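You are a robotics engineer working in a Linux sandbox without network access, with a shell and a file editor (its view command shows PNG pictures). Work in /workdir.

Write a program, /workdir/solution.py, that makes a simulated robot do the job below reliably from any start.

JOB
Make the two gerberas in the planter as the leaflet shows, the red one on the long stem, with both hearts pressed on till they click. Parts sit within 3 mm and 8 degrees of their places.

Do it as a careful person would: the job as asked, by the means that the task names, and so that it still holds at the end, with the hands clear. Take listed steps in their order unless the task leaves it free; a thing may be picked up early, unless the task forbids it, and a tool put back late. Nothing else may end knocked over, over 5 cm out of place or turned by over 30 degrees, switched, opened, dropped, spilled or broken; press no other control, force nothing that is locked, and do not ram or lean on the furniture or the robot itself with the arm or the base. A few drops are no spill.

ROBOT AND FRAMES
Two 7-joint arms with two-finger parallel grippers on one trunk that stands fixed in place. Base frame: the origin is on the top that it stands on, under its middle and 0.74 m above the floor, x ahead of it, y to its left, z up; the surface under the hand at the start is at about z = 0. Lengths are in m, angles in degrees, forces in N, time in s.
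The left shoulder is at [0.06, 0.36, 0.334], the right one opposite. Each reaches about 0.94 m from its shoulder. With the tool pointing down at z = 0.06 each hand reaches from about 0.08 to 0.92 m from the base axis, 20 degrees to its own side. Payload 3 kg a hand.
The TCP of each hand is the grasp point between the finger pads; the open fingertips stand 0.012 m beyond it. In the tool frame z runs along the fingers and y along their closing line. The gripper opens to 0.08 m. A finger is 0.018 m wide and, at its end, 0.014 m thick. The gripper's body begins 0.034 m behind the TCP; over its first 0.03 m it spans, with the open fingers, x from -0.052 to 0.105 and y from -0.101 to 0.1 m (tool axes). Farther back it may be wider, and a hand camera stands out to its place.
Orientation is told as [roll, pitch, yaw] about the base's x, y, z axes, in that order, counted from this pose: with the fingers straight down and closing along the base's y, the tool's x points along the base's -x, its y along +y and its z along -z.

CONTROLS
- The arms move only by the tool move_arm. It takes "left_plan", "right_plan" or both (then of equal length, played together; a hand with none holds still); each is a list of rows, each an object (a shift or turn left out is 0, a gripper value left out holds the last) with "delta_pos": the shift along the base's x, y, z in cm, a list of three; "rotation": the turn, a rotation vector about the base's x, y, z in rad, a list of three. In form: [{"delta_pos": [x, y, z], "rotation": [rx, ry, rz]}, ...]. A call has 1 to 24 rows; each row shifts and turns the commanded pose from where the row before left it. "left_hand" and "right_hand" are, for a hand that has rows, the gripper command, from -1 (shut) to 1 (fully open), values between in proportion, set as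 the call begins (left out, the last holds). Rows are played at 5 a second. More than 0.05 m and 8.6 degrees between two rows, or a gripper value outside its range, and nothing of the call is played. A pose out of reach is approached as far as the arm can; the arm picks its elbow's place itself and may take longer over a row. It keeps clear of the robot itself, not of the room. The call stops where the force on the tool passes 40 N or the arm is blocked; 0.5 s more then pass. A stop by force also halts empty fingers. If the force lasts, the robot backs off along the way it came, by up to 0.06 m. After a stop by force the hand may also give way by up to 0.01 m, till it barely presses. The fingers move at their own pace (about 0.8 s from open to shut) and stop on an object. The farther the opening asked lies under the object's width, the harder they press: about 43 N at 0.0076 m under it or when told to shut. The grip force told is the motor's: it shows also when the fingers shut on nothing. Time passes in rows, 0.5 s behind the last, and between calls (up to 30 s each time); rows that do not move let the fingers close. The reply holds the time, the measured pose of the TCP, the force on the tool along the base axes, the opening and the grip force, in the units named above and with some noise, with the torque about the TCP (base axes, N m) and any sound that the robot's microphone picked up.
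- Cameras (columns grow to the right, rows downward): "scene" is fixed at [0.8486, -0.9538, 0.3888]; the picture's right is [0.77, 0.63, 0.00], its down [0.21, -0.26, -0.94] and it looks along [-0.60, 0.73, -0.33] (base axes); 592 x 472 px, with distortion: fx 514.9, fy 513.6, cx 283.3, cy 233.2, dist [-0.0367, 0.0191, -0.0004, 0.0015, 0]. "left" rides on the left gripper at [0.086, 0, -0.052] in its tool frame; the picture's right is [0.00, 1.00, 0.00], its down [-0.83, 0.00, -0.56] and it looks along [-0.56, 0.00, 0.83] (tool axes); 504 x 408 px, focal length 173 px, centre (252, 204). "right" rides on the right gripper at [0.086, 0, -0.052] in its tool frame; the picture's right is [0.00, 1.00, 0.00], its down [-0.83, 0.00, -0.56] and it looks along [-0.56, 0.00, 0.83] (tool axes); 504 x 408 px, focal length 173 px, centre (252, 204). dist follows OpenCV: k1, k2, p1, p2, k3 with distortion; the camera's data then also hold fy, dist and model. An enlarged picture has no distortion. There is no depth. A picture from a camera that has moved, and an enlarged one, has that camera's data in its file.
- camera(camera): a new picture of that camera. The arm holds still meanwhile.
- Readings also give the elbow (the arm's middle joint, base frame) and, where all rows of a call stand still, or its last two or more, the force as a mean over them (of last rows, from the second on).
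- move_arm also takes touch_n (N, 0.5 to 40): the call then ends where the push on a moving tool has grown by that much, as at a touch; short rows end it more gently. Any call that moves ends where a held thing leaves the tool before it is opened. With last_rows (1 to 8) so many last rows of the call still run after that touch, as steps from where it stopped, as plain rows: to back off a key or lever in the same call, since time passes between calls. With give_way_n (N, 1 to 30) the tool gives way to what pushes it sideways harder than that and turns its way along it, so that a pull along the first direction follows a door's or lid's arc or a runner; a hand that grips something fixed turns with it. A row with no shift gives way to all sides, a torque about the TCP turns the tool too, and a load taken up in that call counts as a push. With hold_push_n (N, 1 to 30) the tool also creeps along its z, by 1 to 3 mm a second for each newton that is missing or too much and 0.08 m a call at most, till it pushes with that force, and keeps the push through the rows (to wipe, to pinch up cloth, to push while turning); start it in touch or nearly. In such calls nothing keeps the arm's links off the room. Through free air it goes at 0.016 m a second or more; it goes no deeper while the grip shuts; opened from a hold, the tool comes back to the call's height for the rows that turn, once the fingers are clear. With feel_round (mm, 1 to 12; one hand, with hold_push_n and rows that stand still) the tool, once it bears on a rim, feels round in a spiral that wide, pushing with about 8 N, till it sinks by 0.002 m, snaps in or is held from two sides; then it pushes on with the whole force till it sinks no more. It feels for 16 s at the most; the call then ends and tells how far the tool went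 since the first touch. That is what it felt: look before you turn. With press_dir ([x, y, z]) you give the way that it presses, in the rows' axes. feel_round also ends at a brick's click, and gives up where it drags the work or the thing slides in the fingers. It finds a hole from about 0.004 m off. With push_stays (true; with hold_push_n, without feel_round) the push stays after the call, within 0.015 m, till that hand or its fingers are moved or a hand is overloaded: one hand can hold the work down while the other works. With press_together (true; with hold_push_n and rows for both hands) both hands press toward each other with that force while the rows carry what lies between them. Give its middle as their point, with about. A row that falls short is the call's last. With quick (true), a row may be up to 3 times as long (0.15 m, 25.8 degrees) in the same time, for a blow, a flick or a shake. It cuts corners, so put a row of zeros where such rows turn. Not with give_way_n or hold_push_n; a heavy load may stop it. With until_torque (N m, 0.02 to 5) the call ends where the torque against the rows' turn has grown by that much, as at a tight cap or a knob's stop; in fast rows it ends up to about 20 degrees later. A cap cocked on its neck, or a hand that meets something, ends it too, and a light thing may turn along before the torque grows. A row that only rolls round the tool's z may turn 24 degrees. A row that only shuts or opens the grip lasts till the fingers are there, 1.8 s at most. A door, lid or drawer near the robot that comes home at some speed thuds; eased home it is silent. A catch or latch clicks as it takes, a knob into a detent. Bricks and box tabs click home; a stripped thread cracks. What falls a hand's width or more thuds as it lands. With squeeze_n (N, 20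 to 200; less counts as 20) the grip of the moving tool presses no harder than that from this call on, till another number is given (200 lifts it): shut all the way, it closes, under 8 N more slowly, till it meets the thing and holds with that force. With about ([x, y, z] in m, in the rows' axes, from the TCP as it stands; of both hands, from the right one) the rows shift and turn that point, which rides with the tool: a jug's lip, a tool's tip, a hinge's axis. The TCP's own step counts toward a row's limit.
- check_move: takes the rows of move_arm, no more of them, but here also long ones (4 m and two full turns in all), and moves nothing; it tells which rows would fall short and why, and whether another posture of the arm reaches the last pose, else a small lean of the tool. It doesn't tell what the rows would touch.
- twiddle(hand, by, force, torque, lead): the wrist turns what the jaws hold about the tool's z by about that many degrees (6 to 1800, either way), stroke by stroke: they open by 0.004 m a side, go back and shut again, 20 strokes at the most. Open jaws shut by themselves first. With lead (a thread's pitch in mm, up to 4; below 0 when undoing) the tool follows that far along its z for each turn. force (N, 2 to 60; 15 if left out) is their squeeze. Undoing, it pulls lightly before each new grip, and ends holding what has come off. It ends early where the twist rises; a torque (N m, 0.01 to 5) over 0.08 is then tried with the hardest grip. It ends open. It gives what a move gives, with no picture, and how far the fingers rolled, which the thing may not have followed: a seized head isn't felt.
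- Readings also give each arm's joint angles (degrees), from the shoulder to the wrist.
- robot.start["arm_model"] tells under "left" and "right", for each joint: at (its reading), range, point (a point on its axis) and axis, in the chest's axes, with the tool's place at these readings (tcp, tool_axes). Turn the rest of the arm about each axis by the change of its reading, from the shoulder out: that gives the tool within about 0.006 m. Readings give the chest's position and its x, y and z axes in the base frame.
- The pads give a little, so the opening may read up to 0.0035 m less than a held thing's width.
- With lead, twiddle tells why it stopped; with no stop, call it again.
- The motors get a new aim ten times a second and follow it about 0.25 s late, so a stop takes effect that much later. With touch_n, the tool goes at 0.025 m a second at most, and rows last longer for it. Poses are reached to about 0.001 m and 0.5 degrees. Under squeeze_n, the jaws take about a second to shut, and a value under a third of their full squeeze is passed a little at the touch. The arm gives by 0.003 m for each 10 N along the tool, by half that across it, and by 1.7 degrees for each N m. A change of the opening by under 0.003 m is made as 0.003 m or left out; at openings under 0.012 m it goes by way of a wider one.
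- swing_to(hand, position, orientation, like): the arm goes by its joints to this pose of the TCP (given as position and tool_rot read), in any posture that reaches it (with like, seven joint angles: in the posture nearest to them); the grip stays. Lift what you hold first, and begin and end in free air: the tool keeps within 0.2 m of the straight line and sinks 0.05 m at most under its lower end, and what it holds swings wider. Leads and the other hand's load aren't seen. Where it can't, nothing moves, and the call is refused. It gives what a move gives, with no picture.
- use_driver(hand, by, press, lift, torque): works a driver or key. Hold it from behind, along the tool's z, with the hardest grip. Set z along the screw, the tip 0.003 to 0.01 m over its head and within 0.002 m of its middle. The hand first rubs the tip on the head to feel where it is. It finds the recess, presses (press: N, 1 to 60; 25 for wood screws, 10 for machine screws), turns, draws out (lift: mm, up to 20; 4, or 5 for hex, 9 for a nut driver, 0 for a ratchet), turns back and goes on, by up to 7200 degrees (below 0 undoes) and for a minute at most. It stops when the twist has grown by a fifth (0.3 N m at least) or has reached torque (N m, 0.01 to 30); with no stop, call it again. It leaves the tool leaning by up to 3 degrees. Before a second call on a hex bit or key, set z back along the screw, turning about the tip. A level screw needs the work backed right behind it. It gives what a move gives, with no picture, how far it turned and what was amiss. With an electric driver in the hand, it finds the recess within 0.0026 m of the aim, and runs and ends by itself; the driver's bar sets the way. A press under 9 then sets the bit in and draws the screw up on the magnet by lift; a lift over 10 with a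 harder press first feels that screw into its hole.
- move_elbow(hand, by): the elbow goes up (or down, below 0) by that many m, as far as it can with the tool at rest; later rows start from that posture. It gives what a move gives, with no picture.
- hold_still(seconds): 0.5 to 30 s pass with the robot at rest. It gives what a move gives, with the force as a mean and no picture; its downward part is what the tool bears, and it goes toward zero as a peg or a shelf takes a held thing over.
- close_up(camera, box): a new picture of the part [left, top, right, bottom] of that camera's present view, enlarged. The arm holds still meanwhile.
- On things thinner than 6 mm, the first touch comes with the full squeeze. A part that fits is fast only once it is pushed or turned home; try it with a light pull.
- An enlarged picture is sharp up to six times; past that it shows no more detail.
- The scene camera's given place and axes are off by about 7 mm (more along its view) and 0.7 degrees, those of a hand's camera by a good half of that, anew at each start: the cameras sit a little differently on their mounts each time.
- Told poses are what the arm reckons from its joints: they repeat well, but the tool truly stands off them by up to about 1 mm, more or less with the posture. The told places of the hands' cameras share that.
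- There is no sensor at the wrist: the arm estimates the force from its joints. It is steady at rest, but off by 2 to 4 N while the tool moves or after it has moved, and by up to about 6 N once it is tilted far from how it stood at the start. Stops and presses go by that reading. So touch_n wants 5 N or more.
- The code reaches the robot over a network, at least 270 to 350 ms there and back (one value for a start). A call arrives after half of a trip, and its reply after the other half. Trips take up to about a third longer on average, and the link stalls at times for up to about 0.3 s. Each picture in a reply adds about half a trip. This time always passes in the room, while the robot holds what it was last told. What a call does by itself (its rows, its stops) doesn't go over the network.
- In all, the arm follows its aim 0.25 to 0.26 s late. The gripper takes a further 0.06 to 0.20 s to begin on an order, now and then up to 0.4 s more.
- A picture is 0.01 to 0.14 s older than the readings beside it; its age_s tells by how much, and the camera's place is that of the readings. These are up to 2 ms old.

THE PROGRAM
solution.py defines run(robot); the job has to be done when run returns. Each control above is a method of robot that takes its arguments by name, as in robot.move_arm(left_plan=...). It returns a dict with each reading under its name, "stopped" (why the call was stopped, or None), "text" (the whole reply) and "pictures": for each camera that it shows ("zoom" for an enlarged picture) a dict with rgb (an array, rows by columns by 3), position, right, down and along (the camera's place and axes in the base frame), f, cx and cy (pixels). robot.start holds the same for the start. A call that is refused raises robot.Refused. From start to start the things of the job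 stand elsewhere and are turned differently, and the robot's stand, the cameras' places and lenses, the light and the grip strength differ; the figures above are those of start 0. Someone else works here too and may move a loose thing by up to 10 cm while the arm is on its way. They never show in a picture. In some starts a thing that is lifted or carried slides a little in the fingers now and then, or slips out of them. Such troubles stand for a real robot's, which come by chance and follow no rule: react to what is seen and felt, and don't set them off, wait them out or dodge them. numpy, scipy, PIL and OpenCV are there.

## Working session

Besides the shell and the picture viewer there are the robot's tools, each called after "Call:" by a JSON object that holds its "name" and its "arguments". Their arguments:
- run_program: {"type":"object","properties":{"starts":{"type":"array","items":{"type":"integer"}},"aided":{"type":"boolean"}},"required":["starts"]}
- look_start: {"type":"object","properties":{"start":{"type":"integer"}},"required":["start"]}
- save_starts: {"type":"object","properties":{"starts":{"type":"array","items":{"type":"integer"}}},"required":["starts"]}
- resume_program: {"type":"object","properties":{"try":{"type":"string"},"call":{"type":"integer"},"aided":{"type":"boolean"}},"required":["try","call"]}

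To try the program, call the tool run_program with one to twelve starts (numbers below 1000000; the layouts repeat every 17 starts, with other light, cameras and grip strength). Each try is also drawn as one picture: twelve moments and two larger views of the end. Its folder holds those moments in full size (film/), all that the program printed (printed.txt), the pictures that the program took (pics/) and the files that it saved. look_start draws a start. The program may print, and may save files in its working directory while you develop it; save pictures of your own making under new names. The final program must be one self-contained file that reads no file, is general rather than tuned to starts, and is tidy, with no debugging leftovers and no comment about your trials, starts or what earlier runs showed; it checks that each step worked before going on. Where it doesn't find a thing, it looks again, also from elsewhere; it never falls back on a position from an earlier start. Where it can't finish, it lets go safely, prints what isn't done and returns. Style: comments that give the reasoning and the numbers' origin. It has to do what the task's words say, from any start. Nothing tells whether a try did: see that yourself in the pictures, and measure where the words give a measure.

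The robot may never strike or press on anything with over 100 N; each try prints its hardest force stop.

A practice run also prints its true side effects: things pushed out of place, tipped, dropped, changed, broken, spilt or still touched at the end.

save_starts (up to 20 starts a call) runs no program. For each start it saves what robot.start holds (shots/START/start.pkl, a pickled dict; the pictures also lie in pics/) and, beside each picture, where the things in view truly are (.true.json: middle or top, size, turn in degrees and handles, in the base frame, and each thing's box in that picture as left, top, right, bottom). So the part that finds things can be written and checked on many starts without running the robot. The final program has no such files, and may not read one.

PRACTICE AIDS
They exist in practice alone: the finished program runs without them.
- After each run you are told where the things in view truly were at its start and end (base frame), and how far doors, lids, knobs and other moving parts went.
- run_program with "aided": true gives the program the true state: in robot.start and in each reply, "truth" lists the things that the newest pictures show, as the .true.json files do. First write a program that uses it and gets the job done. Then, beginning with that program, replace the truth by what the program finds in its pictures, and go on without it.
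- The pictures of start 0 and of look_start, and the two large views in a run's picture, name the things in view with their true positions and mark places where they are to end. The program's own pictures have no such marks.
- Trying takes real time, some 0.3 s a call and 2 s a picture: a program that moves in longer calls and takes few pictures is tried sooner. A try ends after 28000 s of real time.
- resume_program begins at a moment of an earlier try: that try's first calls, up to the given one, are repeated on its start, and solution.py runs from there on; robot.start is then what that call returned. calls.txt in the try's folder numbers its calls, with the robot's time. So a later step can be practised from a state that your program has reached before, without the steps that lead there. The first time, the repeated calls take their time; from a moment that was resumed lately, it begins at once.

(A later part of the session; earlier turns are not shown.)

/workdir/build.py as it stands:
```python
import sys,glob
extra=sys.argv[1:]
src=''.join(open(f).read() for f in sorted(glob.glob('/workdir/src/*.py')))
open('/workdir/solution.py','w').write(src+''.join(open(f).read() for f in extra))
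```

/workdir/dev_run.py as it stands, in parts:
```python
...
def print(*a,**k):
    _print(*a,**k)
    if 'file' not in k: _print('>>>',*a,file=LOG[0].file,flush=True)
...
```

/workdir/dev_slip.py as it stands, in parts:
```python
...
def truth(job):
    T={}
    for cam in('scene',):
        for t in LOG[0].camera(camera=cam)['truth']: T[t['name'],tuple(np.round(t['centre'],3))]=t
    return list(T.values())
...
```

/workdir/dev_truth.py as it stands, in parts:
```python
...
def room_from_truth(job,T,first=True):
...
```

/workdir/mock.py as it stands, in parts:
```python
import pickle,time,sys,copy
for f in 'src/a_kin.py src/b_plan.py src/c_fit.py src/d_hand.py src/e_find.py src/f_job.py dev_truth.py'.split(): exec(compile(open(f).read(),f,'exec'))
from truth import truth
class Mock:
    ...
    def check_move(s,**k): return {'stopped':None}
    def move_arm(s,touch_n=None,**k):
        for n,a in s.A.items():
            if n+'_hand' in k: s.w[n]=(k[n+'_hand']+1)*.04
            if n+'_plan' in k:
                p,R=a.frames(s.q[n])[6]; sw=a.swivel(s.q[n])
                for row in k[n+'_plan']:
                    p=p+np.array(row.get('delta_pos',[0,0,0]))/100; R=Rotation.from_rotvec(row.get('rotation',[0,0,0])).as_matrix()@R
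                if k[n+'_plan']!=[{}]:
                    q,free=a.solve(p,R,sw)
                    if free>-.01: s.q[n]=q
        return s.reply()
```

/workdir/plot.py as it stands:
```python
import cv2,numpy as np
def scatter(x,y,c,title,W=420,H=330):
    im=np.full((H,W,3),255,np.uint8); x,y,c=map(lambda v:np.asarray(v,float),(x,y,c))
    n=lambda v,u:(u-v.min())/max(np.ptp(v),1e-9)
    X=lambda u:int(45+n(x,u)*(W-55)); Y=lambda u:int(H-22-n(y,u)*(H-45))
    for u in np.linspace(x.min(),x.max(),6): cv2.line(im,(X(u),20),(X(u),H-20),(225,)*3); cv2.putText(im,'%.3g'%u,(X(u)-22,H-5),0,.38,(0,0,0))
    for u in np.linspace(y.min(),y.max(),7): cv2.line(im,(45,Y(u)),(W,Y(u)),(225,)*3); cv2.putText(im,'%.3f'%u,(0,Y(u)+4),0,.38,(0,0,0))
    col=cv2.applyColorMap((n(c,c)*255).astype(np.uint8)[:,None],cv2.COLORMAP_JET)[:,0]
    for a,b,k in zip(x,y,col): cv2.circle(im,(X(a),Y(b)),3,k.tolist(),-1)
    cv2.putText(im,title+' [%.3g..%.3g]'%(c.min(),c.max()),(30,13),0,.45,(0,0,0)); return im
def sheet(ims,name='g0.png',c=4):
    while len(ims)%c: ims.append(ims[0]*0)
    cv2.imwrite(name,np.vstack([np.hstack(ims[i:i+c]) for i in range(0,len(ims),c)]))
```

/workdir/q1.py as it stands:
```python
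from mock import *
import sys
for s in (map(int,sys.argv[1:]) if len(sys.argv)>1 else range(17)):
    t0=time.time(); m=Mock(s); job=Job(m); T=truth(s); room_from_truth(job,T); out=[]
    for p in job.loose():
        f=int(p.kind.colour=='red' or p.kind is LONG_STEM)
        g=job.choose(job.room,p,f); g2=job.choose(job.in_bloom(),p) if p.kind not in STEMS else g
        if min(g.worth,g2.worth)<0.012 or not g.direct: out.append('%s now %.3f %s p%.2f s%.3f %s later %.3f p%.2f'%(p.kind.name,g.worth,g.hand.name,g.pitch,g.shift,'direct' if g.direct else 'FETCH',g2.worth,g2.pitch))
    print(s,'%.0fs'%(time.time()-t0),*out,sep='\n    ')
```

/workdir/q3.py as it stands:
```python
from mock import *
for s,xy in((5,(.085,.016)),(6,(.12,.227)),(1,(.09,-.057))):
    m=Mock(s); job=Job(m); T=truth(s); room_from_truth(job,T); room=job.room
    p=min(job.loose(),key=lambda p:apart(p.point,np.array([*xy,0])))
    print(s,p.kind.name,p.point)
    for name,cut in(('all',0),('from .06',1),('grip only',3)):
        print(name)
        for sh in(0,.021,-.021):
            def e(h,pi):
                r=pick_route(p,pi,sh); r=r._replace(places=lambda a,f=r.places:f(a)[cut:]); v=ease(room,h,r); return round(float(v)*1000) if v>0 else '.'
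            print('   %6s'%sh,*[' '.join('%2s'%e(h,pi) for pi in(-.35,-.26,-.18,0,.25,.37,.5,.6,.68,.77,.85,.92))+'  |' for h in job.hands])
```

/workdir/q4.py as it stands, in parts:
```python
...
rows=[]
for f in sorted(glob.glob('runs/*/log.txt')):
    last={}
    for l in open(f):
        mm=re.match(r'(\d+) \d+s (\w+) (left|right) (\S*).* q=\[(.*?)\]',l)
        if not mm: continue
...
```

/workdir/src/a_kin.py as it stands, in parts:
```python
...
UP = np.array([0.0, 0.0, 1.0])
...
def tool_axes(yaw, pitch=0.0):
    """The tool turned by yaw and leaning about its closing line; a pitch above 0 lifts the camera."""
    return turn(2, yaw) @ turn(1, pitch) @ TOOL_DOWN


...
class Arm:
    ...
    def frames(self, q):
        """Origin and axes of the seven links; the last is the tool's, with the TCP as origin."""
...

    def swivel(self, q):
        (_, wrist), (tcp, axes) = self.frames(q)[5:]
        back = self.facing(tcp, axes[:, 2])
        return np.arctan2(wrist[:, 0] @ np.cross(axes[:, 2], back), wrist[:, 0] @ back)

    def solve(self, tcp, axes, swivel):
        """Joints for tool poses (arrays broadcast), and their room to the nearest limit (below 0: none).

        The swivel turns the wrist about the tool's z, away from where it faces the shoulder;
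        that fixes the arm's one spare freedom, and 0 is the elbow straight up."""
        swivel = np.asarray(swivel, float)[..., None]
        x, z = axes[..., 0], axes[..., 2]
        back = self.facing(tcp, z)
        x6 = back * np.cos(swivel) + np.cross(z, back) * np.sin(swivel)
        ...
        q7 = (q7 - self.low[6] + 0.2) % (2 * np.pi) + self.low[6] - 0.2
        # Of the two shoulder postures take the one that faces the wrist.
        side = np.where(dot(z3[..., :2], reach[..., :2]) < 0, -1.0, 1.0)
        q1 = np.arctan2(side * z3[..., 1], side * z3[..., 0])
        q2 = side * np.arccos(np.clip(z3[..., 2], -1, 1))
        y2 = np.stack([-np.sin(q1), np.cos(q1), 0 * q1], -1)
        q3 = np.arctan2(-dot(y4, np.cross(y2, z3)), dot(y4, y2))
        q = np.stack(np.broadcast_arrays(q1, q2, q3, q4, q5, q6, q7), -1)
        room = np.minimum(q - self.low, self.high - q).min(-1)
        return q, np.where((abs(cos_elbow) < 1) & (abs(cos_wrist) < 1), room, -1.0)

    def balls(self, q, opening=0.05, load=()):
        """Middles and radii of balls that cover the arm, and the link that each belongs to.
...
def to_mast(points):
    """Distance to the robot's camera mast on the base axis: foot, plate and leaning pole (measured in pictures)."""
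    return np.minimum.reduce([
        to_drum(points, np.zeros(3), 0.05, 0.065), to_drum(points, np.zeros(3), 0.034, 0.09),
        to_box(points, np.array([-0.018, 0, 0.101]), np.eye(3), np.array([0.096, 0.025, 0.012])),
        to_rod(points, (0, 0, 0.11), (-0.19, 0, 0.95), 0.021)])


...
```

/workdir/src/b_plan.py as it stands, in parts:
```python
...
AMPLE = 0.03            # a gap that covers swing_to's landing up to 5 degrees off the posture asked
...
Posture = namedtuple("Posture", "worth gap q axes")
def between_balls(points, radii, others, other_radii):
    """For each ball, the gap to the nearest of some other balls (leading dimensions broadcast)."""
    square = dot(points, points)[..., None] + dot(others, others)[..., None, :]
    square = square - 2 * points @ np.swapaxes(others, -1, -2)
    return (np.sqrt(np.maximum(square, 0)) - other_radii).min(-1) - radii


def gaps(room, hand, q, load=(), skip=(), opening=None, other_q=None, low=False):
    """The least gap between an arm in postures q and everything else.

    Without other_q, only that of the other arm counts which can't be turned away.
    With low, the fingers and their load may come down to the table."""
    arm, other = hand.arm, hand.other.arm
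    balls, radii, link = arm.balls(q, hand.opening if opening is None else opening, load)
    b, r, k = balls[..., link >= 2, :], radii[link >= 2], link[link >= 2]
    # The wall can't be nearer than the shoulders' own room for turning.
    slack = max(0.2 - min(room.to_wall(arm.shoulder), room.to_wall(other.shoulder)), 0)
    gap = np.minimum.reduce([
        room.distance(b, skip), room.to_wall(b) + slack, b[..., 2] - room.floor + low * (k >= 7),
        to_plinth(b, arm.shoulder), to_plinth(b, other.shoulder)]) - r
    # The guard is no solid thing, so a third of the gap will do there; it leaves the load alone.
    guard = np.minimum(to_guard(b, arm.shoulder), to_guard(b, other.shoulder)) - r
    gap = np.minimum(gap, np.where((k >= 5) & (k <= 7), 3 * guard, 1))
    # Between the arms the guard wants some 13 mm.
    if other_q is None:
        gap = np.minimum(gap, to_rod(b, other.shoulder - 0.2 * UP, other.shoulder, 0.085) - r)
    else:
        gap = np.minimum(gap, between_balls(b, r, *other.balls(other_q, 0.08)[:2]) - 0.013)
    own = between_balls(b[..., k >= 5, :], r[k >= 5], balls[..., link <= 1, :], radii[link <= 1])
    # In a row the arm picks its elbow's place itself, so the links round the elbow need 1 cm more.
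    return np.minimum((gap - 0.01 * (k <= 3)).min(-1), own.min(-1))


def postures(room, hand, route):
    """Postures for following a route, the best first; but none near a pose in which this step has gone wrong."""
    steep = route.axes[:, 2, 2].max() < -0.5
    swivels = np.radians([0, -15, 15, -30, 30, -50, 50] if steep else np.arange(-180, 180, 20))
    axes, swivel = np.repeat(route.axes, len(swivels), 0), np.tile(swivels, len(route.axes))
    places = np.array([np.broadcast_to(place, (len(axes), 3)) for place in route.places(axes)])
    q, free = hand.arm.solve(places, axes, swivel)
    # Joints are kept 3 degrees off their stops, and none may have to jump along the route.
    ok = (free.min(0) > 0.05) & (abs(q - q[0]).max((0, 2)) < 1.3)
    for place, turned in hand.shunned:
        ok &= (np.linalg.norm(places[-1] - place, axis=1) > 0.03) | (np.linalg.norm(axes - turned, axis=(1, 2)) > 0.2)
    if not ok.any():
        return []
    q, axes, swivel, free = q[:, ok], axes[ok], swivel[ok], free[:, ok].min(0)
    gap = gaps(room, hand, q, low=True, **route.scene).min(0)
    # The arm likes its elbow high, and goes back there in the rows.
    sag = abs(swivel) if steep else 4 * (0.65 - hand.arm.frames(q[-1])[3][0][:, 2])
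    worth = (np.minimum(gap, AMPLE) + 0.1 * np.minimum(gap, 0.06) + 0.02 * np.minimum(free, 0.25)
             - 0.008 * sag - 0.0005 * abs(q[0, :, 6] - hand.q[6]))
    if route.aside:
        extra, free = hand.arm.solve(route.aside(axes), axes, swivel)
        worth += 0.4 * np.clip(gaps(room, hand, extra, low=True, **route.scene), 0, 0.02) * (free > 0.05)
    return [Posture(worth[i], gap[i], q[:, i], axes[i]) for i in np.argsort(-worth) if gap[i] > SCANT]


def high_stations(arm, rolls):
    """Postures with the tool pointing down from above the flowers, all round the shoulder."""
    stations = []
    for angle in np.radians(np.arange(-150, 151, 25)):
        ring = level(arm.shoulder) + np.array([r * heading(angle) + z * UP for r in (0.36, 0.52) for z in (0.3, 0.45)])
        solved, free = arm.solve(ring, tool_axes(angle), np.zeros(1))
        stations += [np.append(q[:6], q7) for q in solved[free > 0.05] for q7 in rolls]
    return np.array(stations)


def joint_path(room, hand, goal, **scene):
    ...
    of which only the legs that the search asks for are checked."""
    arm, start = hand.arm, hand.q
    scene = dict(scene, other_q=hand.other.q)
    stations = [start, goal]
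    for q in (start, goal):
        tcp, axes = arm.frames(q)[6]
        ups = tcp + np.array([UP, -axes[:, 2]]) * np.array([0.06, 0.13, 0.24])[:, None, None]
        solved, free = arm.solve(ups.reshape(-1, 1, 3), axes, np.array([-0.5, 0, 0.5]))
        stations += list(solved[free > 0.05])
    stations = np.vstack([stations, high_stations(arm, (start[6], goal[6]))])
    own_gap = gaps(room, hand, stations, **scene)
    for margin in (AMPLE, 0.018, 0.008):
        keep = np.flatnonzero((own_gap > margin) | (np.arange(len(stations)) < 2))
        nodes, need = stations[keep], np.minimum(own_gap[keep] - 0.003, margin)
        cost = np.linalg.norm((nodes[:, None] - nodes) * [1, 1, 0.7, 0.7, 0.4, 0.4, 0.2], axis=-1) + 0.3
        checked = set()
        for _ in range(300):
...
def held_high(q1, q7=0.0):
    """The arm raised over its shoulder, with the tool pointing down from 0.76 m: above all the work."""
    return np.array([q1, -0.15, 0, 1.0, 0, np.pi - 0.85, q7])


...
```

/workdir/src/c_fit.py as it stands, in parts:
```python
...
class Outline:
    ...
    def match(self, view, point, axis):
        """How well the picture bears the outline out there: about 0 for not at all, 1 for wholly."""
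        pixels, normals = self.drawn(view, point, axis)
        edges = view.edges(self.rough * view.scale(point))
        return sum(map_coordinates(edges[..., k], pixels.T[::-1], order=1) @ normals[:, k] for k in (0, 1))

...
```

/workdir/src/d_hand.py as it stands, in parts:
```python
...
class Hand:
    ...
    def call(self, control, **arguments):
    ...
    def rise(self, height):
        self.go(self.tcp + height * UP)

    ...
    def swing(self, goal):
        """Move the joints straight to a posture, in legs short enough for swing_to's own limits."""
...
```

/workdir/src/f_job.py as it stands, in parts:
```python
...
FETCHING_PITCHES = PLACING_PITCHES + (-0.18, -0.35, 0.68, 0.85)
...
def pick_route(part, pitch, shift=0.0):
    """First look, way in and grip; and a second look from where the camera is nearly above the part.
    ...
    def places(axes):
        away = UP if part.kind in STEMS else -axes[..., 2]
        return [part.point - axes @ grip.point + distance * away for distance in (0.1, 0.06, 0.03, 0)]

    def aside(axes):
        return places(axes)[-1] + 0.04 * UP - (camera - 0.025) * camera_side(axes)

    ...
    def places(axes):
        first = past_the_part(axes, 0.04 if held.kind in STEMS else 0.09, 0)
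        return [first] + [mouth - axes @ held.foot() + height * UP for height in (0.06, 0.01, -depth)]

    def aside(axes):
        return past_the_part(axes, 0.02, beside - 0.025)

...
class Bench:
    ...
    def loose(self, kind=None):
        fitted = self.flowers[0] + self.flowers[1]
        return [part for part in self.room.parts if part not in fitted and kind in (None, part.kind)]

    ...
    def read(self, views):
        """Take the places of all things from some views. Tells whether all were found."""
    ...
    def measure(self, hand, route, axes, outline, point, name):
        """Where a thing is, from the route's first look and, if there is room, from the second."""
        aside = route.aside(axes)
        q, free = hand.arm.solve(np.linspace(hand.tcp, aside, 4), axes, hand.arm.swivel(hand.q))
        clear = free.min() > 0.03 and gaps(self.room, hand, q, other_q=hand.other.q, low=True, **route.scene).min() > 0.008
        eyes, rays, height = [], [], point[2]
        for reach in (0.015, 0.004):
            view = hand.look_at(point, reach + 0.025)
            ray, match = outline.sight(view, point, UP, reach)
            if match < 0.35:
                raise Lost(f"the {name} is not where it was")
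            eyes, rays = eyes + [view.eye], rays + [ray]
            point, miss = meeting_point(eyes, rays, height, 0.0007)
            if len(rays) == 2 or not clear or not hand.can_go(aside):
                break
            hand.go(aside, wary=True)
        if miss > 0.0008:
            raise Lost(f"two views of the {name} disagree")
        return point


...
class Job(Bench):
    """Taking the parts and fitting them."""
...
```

```bash
cd /workdir; cat > q5.py <<'E'
from mock import *
import re,glob
m=Mock(16); job=Job(m); L,R=job.hands
def jac(arm,q):
    F=arm.frames(q); p=F[6][0]; J=np.zeros((6,7))
    for k,(o,r) in enumerate(F):
        ax=r[:,1] if k%2 else r[:,2]
        if k==6: o=p
        J[:3,k]=np.cross(ax,p-o); J[3:,k]=ax
    return J
def track(arm,q,p1,a1,W=np.ones(7)):
    p0,a0=arm.frames(q)[6]; rv=Rotation.from_matrix(a1@a0.T).as_rotvec(); n=int(np.linalg.norm(p1-p0)/.01+np.linalg.norm(rv)/.05)+2
    for t in np.r_[np.linspace(0,1,n)[1:],1,1]:
        p,a=arm.frames(q)[6]; e=np.r_[p0+t*(p1-p0)-p,Rotation.from_matrix(Rotation.from_rotvec(t*rv).as_matrix()@a0@a.T).as_rotvec()]
        q=q+W*(np.linalg.pinv(jac(arm,q)*W)@e)
    return q
rows=[]
for f in sorted(glob.glob('runs/*/log.txt')):
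    last={}
    for l in open(f):
        mm=re.match(r'(\d+) \d+s (\w+) (left|right) (\S*).* q=\[(.*?)\]',l)
        if not mm: continue
        h=L if mm[3]=='left' else R; q=np.radians([float(x) for x in mm[5].split(',')])*h.arm.sign
        if mm[2]=='move_arm' and mm[3] in last and 'trace' not in mm[4]:
            q0=last[mm[3]]; p,a=h.arm.frames(q)[6]; d=np.linalg.norm(p-h.arm.frames(q0)[6][0])
            if d>.02 or abs(q-q0).max()>.1:
                qp=track(h.arm,q0,p,a); e=np.linalg.norm(h.arm.frames(qp)[3][0]-h.arm.frames(q)[3][0]); D=lambda q:np.degrees(q*h.arm.sign).round().astype(int).tolist()
                o=last.get(h.other.name); 
                b,r,k=h.arm.balls(qp,.03); own=between_balls(b[k>=5],r[k>=5],b[k<=2],r[k<=2]).min(); mast=(to_mast(b)-r).min()
                oth=between_balls(b,r,*h.other.arm.balls(o*1.0)[:2]).min() if o is not None else 1
                rows.append((e,f[5:16],mm[1],mm[3][0],mm[4][:12],D(q0),D(q),D(qp),'own %.3f mast %.3f oth %.3f'%(own,mast,oth)))
        last[mm[3]]=q
rows.sort(key=lambda r:-r[0]); print(len(rows),np.percentile([r[0] for r in rows],[50,90,95,99]))
for r in rows[:40]: print('%.3f'%r[0],*[str(x).replace(', ',',') for x in r[1:]])
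E
python3 q5.py
```

```text
1369 [0.00064927 0.00299717 0.0046061  0.05393137]
0.191 022_start67 541 r go [85,-5,-28,157,1,-1,-185] [135,-35,-88,148,-86,25,-124] [81,-4,-25,157,-3,-2,-183] own 0.168 mast 0.154 oth 0.250
0.171 018_start52 134 l go<measure<p [56,21,33,131,-21,33,-125] [26,50,63,133,-70,46,-90] [63,25,28,138,-29,23,-115] own 0.267 mast 0.022 oth 0.092
0.131 020_start53 178 l push<lower<p [96,-59,-71,168,-65,63,-16] [93,-31,-70,170,-56,36,-23] [102,-53,-83,168,-74,56,-13] own 0.066 mast 0.193 oth 0.432
0.107 016_start51 365 l go<place<fit [77,30,0,88,0,62,-79] [42,45,44,89,-34,61,-60] [77,35,0,91,0,55,-79] own 0.284 mast 0.111 oth 0.053
0.101 022_start67 381 r go [28,28,38,130,-58,3,-153] [45,26,21,128,-113,-4,-95] [92,26,-27,136,-70,-22,-127] own 0.231 mast 0.087 oth 0.099
0.086 018_start52 84 l go<measure<p [73,19,1,113,0,48,-36] [42,34,40,101,-26,54,-17] [75,27,2,102,-1,50,-32] own 0.284 mast 0.132 oth 0.016
0.081 020_start56 147 l go<place<adv [72,48,1,68,-1,65,38] [47,44,37,85,-28,61,55] [74,38,2,86,-1,57,40] own 0.284 mast 0.116 oth 0.047
0.077 022_start67 612 l go [72,-7,0,167,1,20,46] [89,-29,-37,174,-30,34,57] [66,-25,-5,175,-3,30,39] own 0.096 mast 0.104 oth 0.309
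0.071 016_start51 303 l go<place<fit [69,55,7,53,1,85,29] [47,51,41,74,-23,78,42] [69,43,8,75,2,75,29] own 0.284 mast 0.122 oth 0.031
0.071 020_start53 175 l go<place<adv [117,-76,-76,161,-73,81,-1] [99,-68,-72,167,-68,73,-14] [103,-80,-75,166,-74,84,-11] own 0.076 mast 0.216 oth 0.386
0.070 020_start64 256 l go<measure<p [83,20,2,128,-2,32,-154] [56,26,28,136,-30,24,-130] [85,22,2,137,-2,21,-150] own 0.284 mast 0.042 oth 0.084
0.063 022_start67 263 l go [70,-6,1,167,0,20,46] [85,-27,-31,174,-26,33,54] [65,-25,-4,175,-4,30,39] own 0.100 mast 0.100 oth 0.304
0.056 016_start51 207 l go<place<fit [75,32,3,84,-2,64,-61] [53,38,28,90,-20,56,-53] [73,35,3,91,-2,54,-63] own 0.284 mast 0.122 oth 0.060
0.054 020_start56 88 l go<place<adv [63,49,15,67,-12,65,43] [46,45,38,85,-30,61,56] [62,39,16,86,-12,57,47] own 0.284 mast 0.147 oth 0.053
0.054 022_start67 209 r go [34,40,47,128,-55,35,-187] [28,43,58,137,-68,38,-170] [37,35,49,138,-58,30,-176] own 0.245 mast -0.008 oth 0.099
0.053 020_start53 177 l go<settle<lo [99,-68,-72,167,-68,73,-14] [96,-59,-71,168,-65,63,-16] [99,-68,-74,167,-70,71,-13] own 0.070 mast 0.210 oth 0.394
0.047 018_start51 228 l go<place<adv [68,32,12,84,-7,64,-58] [51,40,31,90,-23,57,-50] [67,36,11,91,-8,55,-59] own 0.284 mast 0.136 oth 0.057
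0.041 018_start52 37 l go<calibrate [68,55,2,71,-2,54,-70] [60,65,26,57,-26,63,-56] [73,62,3,58,-2,60,-65] own 0.284 mast 0.087 oth 0.056
0.033 016_start51 306 l push<place<f [43,55,49,74,-31,79,45] [37,64,60,73,-43,81,50] [43,57,48,74,-31,77,45] own 0.284 mast 0.215 oth 0.041
0.021 016_start51 305 l go<settle<pl [47,51,41,74,-23,78,42] [43,55,49,74,-31,79,45] [47,51,41,75,-24,77,42] own 0.284 mast 0.192 oth 0.026
0.019 015_start51 54 l go<place<fit [48,50,36,75,-30,65,58] [41,45,45,89,-36,60,66] [46,42,38,89,-30,58,63] own 0.284 mast 0.201 oth 0.039
0.018 015_start51 57 l go<settle<pl [41,45,45,89,-36,60,66] [38,49,50,89,-42,62,69] [42,46,44,89,-37,60,67] own 0.284 mast 0.216 oth 0.037
0.017 022_start67 440 l go [-21,-12,74,151,26,62,7] [-7,21,64,144,-4,51,38] [-10,24,67,144,-8,51,41] own 0.200 mast 0.110 oth 0.241
0.017 016_start51 49 l go<place<fit [48,50,36,75,-30,65,58] [42,45,45,89,-34,61,65] [46,42,39,89,-29,59,62] own 0.284 mast 0.199 oth 0.029
0.010 019_start52 639 l go [80,8,13,123,-2,49,-15] [87,28,6,125,-6,27,-13] [83,28,10,125,-10,27,-10] own 0.284 mast 0.057 oth 0.052
0.008 019_start52 481 l go [81,8,12,123,-3,48,-15] [87,28,6,124,-6,27,-12] [84,28,9,124,-9,27,-10] own 0.284 mast 0.061 oth 0.047
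0.008 018_start52 99 l go<measure<p [45,0,8,132,0,48,-22] [53,14,2,123,-1,43,-19] [47,14,8,123,-3,43,-17] own 0.284 mast 0.226 oth 0.225
0.008 018_start52 275 l go<measure<p [62,1,6,157,0,22,24] [65,18,0,146,0,16,21] [61,18,3,146,-4,16,24] own 0.245 mast 0.083 oth 0.208
0.007 019_start52 454 r go [27,-9,5,145,1,44,32] [32,-27,3,162,2,45,34] [29,-27,6,162,4,45,33] own 0.167 mast 0.227 oth 0.335
0.007 020_start57 56 r go<calibrate [42,-1,10,149,0,32,7] [42,18,2,140,-1,23,0] [38,18,6,140,-4,23,2] own 0.277 mast 0.222 oth 0.206
0.007 020_start64 323 r go<measure<p [7,5,-15,148,1,41,-4] [2,17,-9,144,4,34,-6] [6,17,-13,144,6,34,-8] own 0.251 mast 0.226 oth 0.350
0.007 018_start52 444 l go<measure<p [68,5,6,152,-2,23,10] [72,22,1,139,-2,19,10] [69,22,4,139,-5,19,12] own 0.281 mast 0.060 oth 0.149
0.007 019_start52 563 r go [70,4,5,128,-1,48,45] [74,26,1,130,-1,24,46] [71,26,4,130,-4,24,48] own 0.284 mast 0.070 oth 0.088
0.007 019_start52 735 r go<rise [1,-5,-3,165,-1,20,4] [-2,-27,0,162,0,46,3] [0,-27,-3,162,-2,46,4] own 0.169 mast 0.228 oth 0.404
0.007 022_start67 439 l go [-6,20,63,145,-3,50,37] [-21,-12,74,151,26,62,7] [-23,-13,76,151,27,63,6] own 0.146 mast 0.143 oth 0.178
0.007 019_start52 721 r go [70,4,5,128,0,48,46] [74,25,1,130,-1,25,46] [71,25,4,130,-4,25,48] own 0.284 mast 0.072 oth 0.086
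0.006 018_start51 374 l go<place<adv [76,30,1,87,-1,63,-73] [73,35,4,90,-3,54,-73] [75,35,1,90,-1,54,-74] own 0.284 mast 0.115 oth 0.044
0.006 019_start52 613 r go [28,-9,4,144,1,44,32] [33,-26,3,162,2,45,34] [31,-26,5,162,4,45,33] own 0.168 mast 0.228 oth 0.335
0.006 018_start52 715 l go<measure<p [57,6,6,118,-1,56,19] [60,20,1,109,-1,51,17] [56,20,5,109,-3,51,18] own 0.284 mast 0.198 oth 0.185
0.006 019_start52 146 r go [28,-9,4,145,0,44,32] [33,-26,3,162,2,45,35] [31,-26,5,162,4,45,34] own 0.168 mast 0.228 oth 0.310
```

```bash
cd /workdir; cat > dev_x.py <<'E'

def run(robot):
    job=Job(robot); L,R=job.hands
    D=lambda h:np.degrees(h.q*h.arm.sign).round().astype(int).tolist()
    L.rise(.15); R.rise(.1); L.swing(held_high(0.3))
    def test(q,dz):
        q=np.radians(q)*R.arm.sign; R.swing(q); a=D(R)
        r=robot.check_move(**R.rows(-dz*UP)); t=robot.hold_still(seconds=.5)['clock']
        r2=R.call('move_arm',**R.rows(-dz*UP)); print(a,'->',D(R),'%.1fs'%(r2['clock']-t),r2['stopped'],'|',r['text'][:400],'|',[k for k in r2 if k not in robot.start and 'mean' not in k])
    R.swing(np.radians([85,-5,-28,120,1,40,-185])*R.arm.sign)
    for q in ([85,-15,-28,157,1,10,-185],[85,-15,-28,157,1,0,-185],[85,-15,-28,157,1,0,-90],[85,-15,-28,157,1,-8,-90],[85,-15,-28,157,1,0,0],[85,-15,-28,157,1,-8,0],[85,-15,-28,157,1,-8,90],[85,-15,-28,157,1,-8,-135],[85,-15,-28,157,1,10,-185]):
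        try: test(q,.06)
        except Trouble as t: print(q,t)
E
python3 build.py dev_x.py; cat > q6.py <<'E'
from mock import *
m=Mock(16); job=Job(m); L,R=job.hands
for q6 in(10,0,-10,-20,-30):
    out=[]
    for q7 in range(-200,120,25):
        b,r,k=R.arm.balls(np.radians([46,15,11,155,0,q6,q7])*R.arm.sign,.02); out.append(round(between_balls(b[k>=6],r[k>=6],b[k==4],r[k==4]).min()*1000))
    print(q6,out)
E
python3 q6.py
```

```text
10 [33, 33, 33, 33, 25, 16, 19, 31, 33, 33, 33, 27, 17]
0 [33, 33, 33, 33, 25, 16, 19, 31, 33, 33, 33, 27, 17]
-10 [33, 33, 33, 33, 25, 16, 19, 31, 33, 33, 33, 27, 17]
-20 [33, 33, 33, 33, 25, 16, 19, 31, 33, 33, 33, 27, 17]
-30 [33, 33, 33, 33, 25, 16, 19, 31, 33, 33, 33, 27, 17]
```

Call:
{"name": "run_program", "arguments": {"starts": [6], "aided": true}}

```text
start 6: the program ran to its end; ended at 68 s after 43 calls; force stops 0; side effects: none; picture: runs/023_start6/film.png
truly, at the start (base frame, m): stick planter middle [0.178, 0.099, 0.026], turned -9.0 degrees; long green stem middle [0.379, 0.311, 0.083], turned 17.0 degrees; green sepal ring middle [0.431, 0.079, 0.006], turned 108.0 degrees; large red petal ring middle [0.344, 0.482, 0.006], turned 13.0 degrees; small red petal ring middle [0.353, -0.175, 0.006], turned -68.0 degrees; short green stem middle [0.408, 0.215, 0.066], turned 17.0 degrees; green sepal ring middle [0.245, -0.044, 0.006], turned -161.0 degrees; large yellow petal ring middle [0.405, -0.017, 0.006], turned -175.0 degrees; small yellow petal ring middle [0.272, 0.214, 0.006], turned 127.0 degrees; brown flower heart middle [0.119, 0.228, 0.007], turned -49.0 degrees; brown flower heart middle [0.199, -0.25, 0.007], turned 85.0 degrees; leaflet middle [0.664, 0.119, 0.133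], turned -91.0 degrees; pen pot middle [0.69, -0.398, 0.049], turned -76.0 degrees; stem block middle [0.393, 0.263, 0.015], turned -73.0 degrees
truly, at the end (base frame, m): stick planter middle [0.178, 0.099, 0.026], turned -9.0 degrees; long green stem middle [0.379, 0.311, 0.083], turned 17.0 degrees; green sepal ring middle [0.431, 0.079, 0.006], turned 108.0 degrees; large red petal ring middle [0.344, 0.482, 0.006], turned 13.0 degrees; small red petal ring middle [0.353, -0.175, 0.006], turned -68.0 degrees; short green stem middle [0.408, 0.215, 0.066], turned 17.0 degrees; green sepal ring middle [0.245, -0.044, 0.006], turned -161.0 degrees; large yellow petal ring middle [0.405, -0.017, 0.006], turned -175.0 degrees; small yellow petal ring middle [0.272, 0.214, 0.006], turned 127.0 degrees; brown flower heart middle [0.119, 0.228, 0.007], turned -49.0 degrees; brown flower heart middle [0.199, -0.25, 0.007], turned 85.0 degrees; stem block middle [0.393, 0.263, 0.015], turned -73.0 degrees; leaflet middle [0.664, 0.119, 0.133], turned -91.0 degrees
[83, -15, -26, 157, 2, 10, -185] -> [122, -7, -61, 158, 20, -1, -201] 1.4s None | every row is in reach | ["right joints allow a turn about the tool's z of"]
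[85, -15, -28, 157, 2, 0, -186] -> [127, -9, -69, 158, 6, -12, -190] 1.4s None | every row is in reach | ["right joints allow a turn about the tool's z of"]
[84, -15, -27, 157, 3, 0, -92] -> [126, -9, -68, 158, 7, -11, -96] 1.4s None | every row is in reach | ["right joints allow a turn about the tool's z of"]
[86, -15, -27, 157, 9, -8, -97] -> [124, -7, -69, 158, -5, -19, -86] 1.2s None | every row is in reach | ["right joints allow a turn about the tool's z of"]
[84, -15, -27, 157, 2, 0, -1] -> [126, -9, -68, 158, 7, -12, -6] 1.3s None | every row is in reach | ["right joints allow a turn about the tool's z of"]
[86, -15, -26, 157, 11, -8, -8] -> [124, -8, -68, 158, -2, -19, 1] 1.3s None | every row is in reach | ["right joints allow a turn about the tool's z of"]
[84, -15, -28, 157, -3, -8, 93] -> [115, -5, -62, 158, -17, -20, 105] 1.2s None | every row is in reach | ["right joints allow a turn about the tool's z of"]
[84, -15, -30, 157, -12, -8, -124] -> [103, -3, -53, 157, -24, -21, -113] 1.2s None | every row is in reach | ["right joints allow a turn about the tool's z of"]
[86, -15, -29, 157, 0, 10, -184] -> [122, -7, -61, 157, 24, -1, -205] 1.4s None | every row is in reach | ["right joints allow a turn about the tool's z of"]
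```

```bash
cd /workdir; sed -n 1,17p q5.py > trk.py; cat > q7.py <<'E'
from trk import *
D=lambda q:np.degrees(q*R.arm.sign).round().astype(int).tolist()
for a,b in (([83,-15,-26,157,2,10,-185],[122,-7,-61,158,20,-1,-201]),([85,-15,-28,157,2,0,-186],[127,-9,-69,158,6,-12,-190]),([84,-15,-30,157,-12,-8,-124],[103,-3,-53,157,-24,-21,-113]),([85,-5,-28,157,1,-1,-185],[135,-35,-88,148,-86,25,-124])):
    q0,q1=(np.radians(x)*R.arm.sign for x in(a,b)); p,ax=R.arm.frames(q1)[6]
    if b[0]==135: p=p-.07*UP
    print(a,b,'pinv',D(track(R.arm,q0,p,ax)),'swivels',np.degrees([R.arm.swivel(q0),R.arm.swivel(q1)]).round(1),'elbows',R.arm.frames(q0)[3][0].round(3),R.arm.frames(q1)[3][0].round(3),np.linalg.svd(jac(R.arm,q0))[1].round(3))
    for t in np.linspace(0,1,6):
        pp=R.arm.frames(q0)[6][0]*(1-t)+t*p; qq=track(R.arm,q0,pp,ax); print('    ',D(qq),np.linalg.svd(jac(R.arm,qq))[1][-1].round(3))
E
python3 q7.py
```

```text
[83, -15, -26, 157, 2, 10, -185] [122, -7, -61, 158, 20, -1, -201] pinv [119, -6, -56, 157, 31, 0, -209] swivels [ 5.7 20.9] elbows [ 0.095 -0.374  0.659] [ 0.121 -0.321  0.653] [2.01  1.83  0.716 0.263 0.252 0.099]
     [84, -15, -27, 157, 3, 11, -187] 0.1
     [87, -13, -29, 157, 5, 9, -189] 0.083
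     [90, -11, -32, 158, 8, 6, -191] 0.065
     [95, -10, -36, 158, 13, 4, -195] 0.048
     [104, -8, -43, 158, 20, 2, -200] 0.032
     [119, -6, -56, 157, 31, 0, -209] 0.019
[85, -15, -28, 157, 2, 0, -186] [127, -9, -69, 158, 6, -12, -190] pinv [127, -9, -69, 158, 6, -12, -190] swivels [ 6.4 11.1] elbows [ 0.098 -0.375  0.658] [ 0.134 -0.33   0.651] [2.01  1.821 0.782 0.259 0.24  0.074]
     [86, -15, -29, 157, 3, -1, -186] 0.07
     [90, -13, -33, 158, 4, -3, -188] 0.057
     [96, -12, -38, 158, 6, -6, -189] 0.046
     [104, -11, -46, 158, 7, -8, -190] 0.037
     [115, -10, -56, 158, 7, -10, -191] 0.031
     [127, -9, -69, 158, 6, -12, -190] 0.028
[84, -15, -30, 157, -12, -8, -124] [103, -3, -53, 157, -24, -21, -113] pinv [104, -3, -54, 157, -23, -21, -114] swivels [ -4.5 -15.5] elbows [ 0.1   -0.377  0.658] [ 0.117 -0.313  0.652] [1.996 1.834 0.822 0.266 0.203 0.069]
     [82, -15, -28, 157, -12, -9, -124] 0.067
     [85, -13, -31, 158, -12, -11, -124] 0.058
     [89, -11, -35, 158, -12, -14, -123] 0.05
     [94, -9, -41, 158, -14, -16, -122] 0.043
     [99, -6, -47, 158, -17, -18, -119] 0.036
     [104, -3, -54, 157, -23, -21, -114] 0.03
[85, -5, -28, 157, 1, -1, -185] [135, -35, -88, 148, -86, 25, -124] pinv [211, -11, -150, 155, 22, -15, -204] swivels [  2.5 -60. ] elbows [ 0.103 -0.318  0.655] [ 0.245 -0.428  0.595] [2.026 1.83  0.714 0.26  0.24  0.034]
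     [77, -5, -21, 157, -7, -2, -178] 0.038
     [89, -2, -31, 157, 4, -5, -188] 0.011
     [258, -3, -189, 151, 63, -5, -236] 0.019
     [63, 11, -15, 130, -143, -13, -46] 0.044
     [122, 81, -90, 138, -67, -77, -81] 0.195
     [211, -11, -150, 155, 22, -15, -204] 0.069
```

```bash
cd /workdir; cat > q8.py <<'E'
from trk import *
rng=np.random.default_rng(0); rows=[]
for s in (0,1,2,5,6,14,15,16):
    m=Mock(s); job=Job(m); room_from_truth(job,truth(s)); room=job.room
    for p in job.loose():
        for h in job.hands:
            pi=rng.choice(FETCHING_PITCHES); r=pick_route(p,pi); W=postures(room,h,r)
            for w in W[:1]+[W[i] for i in rng.integers(0,len(W),2)] if W else []:
                q=w.q[0]; dev=0; fr=9; P=r.places(w.axes); 
                for pl,qq in zip(P[1:],w.q[1:]):
                    q=track(h.arm,q,pl,w.axes); dev=max(dev,np.linalg.norm(h.arm.frames(q)[3][0]-h.arm.frames(qq)[3][0])); fr=min(fr,np.minimum(q-h.arm.low,h.arm.high-q).min())
                sv=min(np.linalg.svd(jac(h.arm,qq))[1][-1] for qq in w.q)
                rows.append((dev,sv,np.degrees(w.q[:,5].min()),np.degrees(w.q[:,3].max()),np.degrees(fr),np.degrees(h.arm.swivel(w.q[0])),np.degrees(np.minimum(w.q-h.arm.low,h.arm.high-w.q).min())))
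a=np.array(rows); print(len(a))
from plot import *
sheet([scatter(a[:,1],a[:,0],a[:,5],'dev vs sv; swivel'),scatter(a[:,2],a[:,0],a[:,1],'dev vs q6; sv'),scatter(a[:,3],a[:,0],a[:,1],'dev vs q4; sv'),scatter(a[:,5],a[:,0],a[:,3],'dev vs swivel; q4'),scatter(a[:,6],a[:,4]/1000,a[:,3],'free true vs planned; q4'),scatter(a[:,2],a[:,1],a[:,3],'sv vs q6; q4')],c=3)
E
python3 q8.py
```

```text
396
```

View /workdir/g0.png

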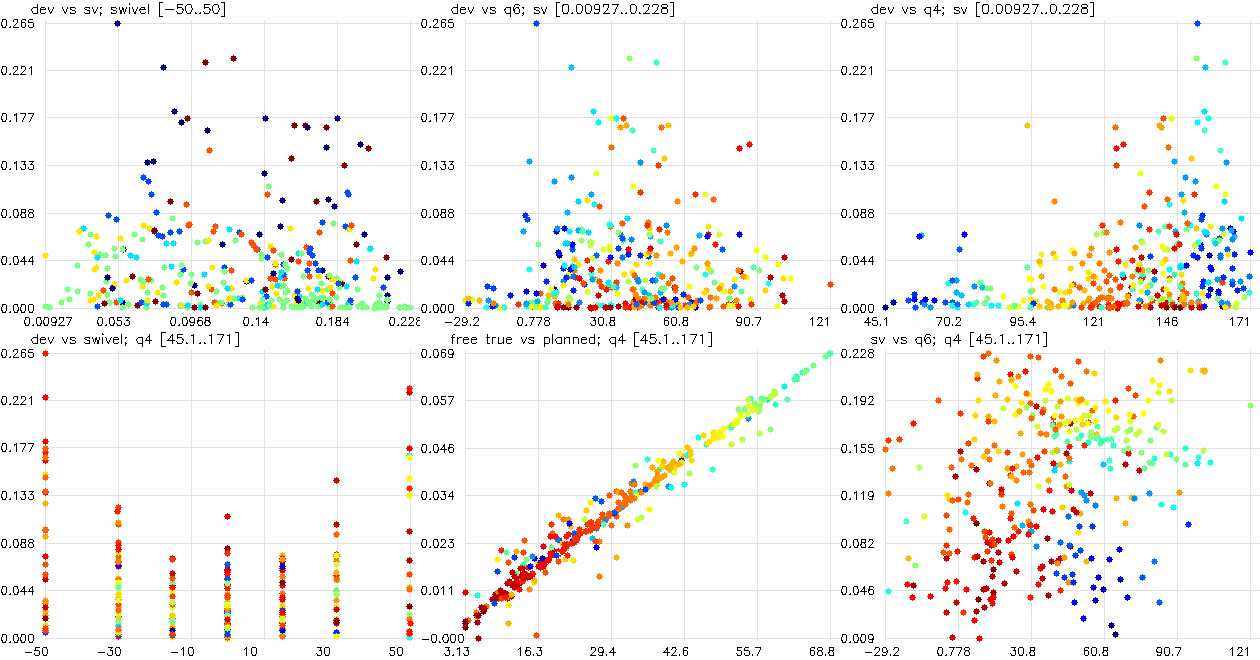

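```bash
cd /workdir; cat > ed.py <<'E'
def sub(f,a,b,n=1):
    s=open(f).read(); assert s.count(a)>=1,(f,a); assert n==0 or s.count(a)==1,(f,a,'many'); open(f,'w').write(s.replace(a,b))
def between(f,a,b,new):
    s=open(f).read(); i=s.index(a); j=s.index(b,i) if b else len(s); open(f,'w').write(s[:i]+new+s[j:])
A='src/a_kin.py'; B='src/b_plan.py'; C='src/c_fit.py'; H='src/d_hand.py'; F='src/e_find.py'; J='src/f_job.py'
E
python3 - <<'E'
from ed import *
between(A,'    def swivel(self, q):','    def solve(','')
sub(A,'''        room = np.minimum(q - self.low, self.high - q).min(-1)
        return q, np.where((abs(cos_elbow) < 1) & (abs(cos_wrist) < 1), room, -1.0)
''','''        return q, np.where((abs(cos_elbow) < 1) & (abs(cos_wrist) < 1), self.play(q), -1.0)

    def play(self, q):
        return np.minimum(q - self.low, self.high - q).min(-1)

    def track(self, q, shift):
        """Joints after the tool has gone straight by a shift, as in rows, where the arm moves them as little as it can.

        Also their least room on the way; none near a dead point, where they have to rush and the arm
        would swing its elbow wide. Elsewhere a joint turns by under 5 degrees for a centimetre."""
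        def step(q):
            frames = self.frames(q)
            axis = np.stack([axes[..., 1 if k % 2 else 2] for k, (_, axes) in enumerate(frames)], -2)
            lever = frames[6][0][..., None, :] - np.stack([origin for origin, _ in frames], -2)
            rates = np.concatenate([np.cross(axis, lever), axis], -1)
            return (rates @ np.linalg.solve(np.swapaxes(rates, -1, -2) @ rates + 1e-8 * np.eye(6), twist))[..., 0]

        count = int(np.linalg.norm(shift, axis=-1).max() / 0.035) + 1
        twist, room = np.concatenate([shift, 0 * shift], -1)[..., None] / count, self.play(q)
        for _ in range(count):
            change = step(q + step(q) / 2)
            q = q + change
            calm = abs(change).max(-1) < 0.01 + 9 * np.linalg.norm(shift, axis=-1) / count
            room = np.where(calm, np.minimum(room, self.play(q)), -1.0)
        return q, room
''')
between(B,'    q, free = hand.arm.solve(places, axes, swivel)','    return [Posture(','''    q, free = hand.arm.solve(places[0], axes, swivel)
    ok = free > PLAY
    for place, turned in hand.shunned:
        ok &= (np.linalg.norm(places[-1] - place, axis=1) > 0.03) | (np.linalg.norm(axes - turned, axis=(1, 2)) > 0.2)
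    if not ok.any():
        return []
    q, axes, swivel, free = [q[ok]], axes[ok], swivel[ok], free[ok]
    for shift in np.diff(places[:, ok], axis=0):
        moved, play = hand.arm.track(q[-1], shift)
        q, free = q + [moved], np.minimum(free, play)
    q = np.array(q)
    gap = np.where(free > PLAY, gaps(room, hand, q, low=True, **route.scene).min(0), -1)
    # With its elbow high, the arm has the most room.
    sag = abs(swivel) if steep else 4 * (0.65 - hand.arm.frames(q[-1])[3][0][:, 2])
    worth = (np.minimum(gap, AMPLE) + 0.1 * np.minimum(gap, 0.06) + 0.03 * np.minimum(free, 0.3)
             - 0.008 * sag - 0.0005 * abs(q[0, :, 6] - hand.q[6]))
    if route.aside:
        extra, free = hand.arm.track(q[0], route.aside(axes) - places[0, ok])
        worth += 0.4 * np.clip(gaps(room, hand, extra, low=True, **route.scene), 0, 0.02) * (free > PLAY)
''')
sub(B,'YAWS = ','PLAY = 0.08             # joints keep this far (4.5 degrees) off their stops, lest the arm swing its elbow to help them\nYAWS = ')
sub(B,'''        solved, free = arm.solve(ring, tool_axes(angle), np.zeros(1))
        stations += [np.append(q[:6], q7) for q in solved[free > 0.05]''','''        solved, free = arm.solve(ring, tool_axes(angle), np.zeros(1))
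        stations += [np.append(q[:6], q7) for q in solved[free > PLAY]''')
sub(B,'list(solved[free > 0.05])','list(solved[free > PLAY])')
sub(B,"# In a row the arm picks its elbow's place itself, so the links round the elbow need 1 cm more.","# The arm may shift its elbow a little as it sees fit, so the links round it need 1 cm more.")
sub(J,'''        q, free = hand.arm.solve(np.linspace(hand.tcp, aside, 4), axes, hand.arm.swivel(hand.q))
        clear = free.min() > 0.03 and''','''        q, free = hand.arm.track(hand.q, np.linspace(hand.tcp, aside, 4) - hand.tcp)
        clear = free.min() > PLAY and''')
sub('mock.py','''                p,R=a.frames(s.q[n])[6]; sw=a.swivel(s.q[n])''','''                p,R=a.frames(s.q[n])[6]''')
sub('mock.py','''                    q,free=a.solve(p,R,sw)
                    if free>-.01: s.q[n]=q''','''                    s.q[n]=track(a,s.q[n],p,R)''')
s=open('trk.py').read(); open('mock.py','a').write(s[s.index('def jac'):])
E
python3 q1.py; python3 q3.py | grep -A3 "all"
```

```text
0
    11s
    sepal ring now 0.020 right p0.00 s0.000 FETCH later 0.020 p0.00
1
    15s
    heart now 0.010 right p0.50 s0.000 direct later 0.013 p0.50
2
    15s
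    large red ring now 0.018 right p-0.18 s0.000 FETCH later 0.015 p-0.18
3
    9s
4
    11s
5
    26s
    sepal ring now 0.015 left p-0.18 s0.021 FETCH later 0.015 p-0.18
    small yellow ring now 0.017 right p-0.35 s0.000 FETCH later 0.017 p-0.35
    heart now -0.002 right p0.50 s-0.021 FETCH later -0.002 p0.50
6
    18s
    heart now 0.002 right p0.25 s-0.021 FETCH later -1.000 p0.00
7
    10s
    large yellow ring now 0.020 right p0.00 s0.000 FETCH later 0.020 p0.00
8
    11s
9
    11s
10
    10s
11
    11s
12
    10s
13
    12s
14
    14s
    small yellow ring now 0.016 right p-0.35 s0.000 FETCH later 0.016 p-0.35
    heart now 0.020 right p0.00 s0.000 FETCH later 0.020 p0.00
15
    13s
    sepal ring now 0.020 right p0.00 s0.000 FETCH later 0.020 p0.00
    heart now 0.020 right p0.00 s0.000 FETCH later 0.020 p0.00
16
    10s
all
        0  .  .  .  .  .  .  .  .  .  .  .  .  |  .  .  .  .  .  .  .  .  .  .  .  .  |
    0.021  .  .  .  .  .  .  .  .  .  .  .  .  |  .  .  .  .  .  .  .  .  .  3  6  4  |
   -0.021  .  .  .  .  .  .  5  6  5  3  3  4  |  .  .  .  .  .  .  5  7  5  .  .  4  |
--
all
        0  .  .  .  .  .  .  .  .  .  .  .  .  |  .  .  .  .  .  .  .  .  .  .  .  .  |
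    0.021  .  .  .  .  .  .  .  .  .  .  .  .  |  2  5  .  .  .  .  .  .  .  .  .  .  |
   -0.021  .  .  .  .  .  .  .  .  .  .  .  .  |  .  .  .  4  7  4  .  .  .  .  .  .  |
--
all
        0 10  9  6  .  4  9 13 16 12 10  9  4  |  9 11  .  .  .  5 14 16 12 10  9  4  |
    0.021  7  5  5  2 11 18 20 20 20 14  9  4  |  .  .  .  .  . 18 20 20 20 15  9  4  |
   -0.021 20 20 15  .  4  8  9  4  4  .  4  4  | 19  .  .  .  .  .  .  3  4  .  .  4  |
```

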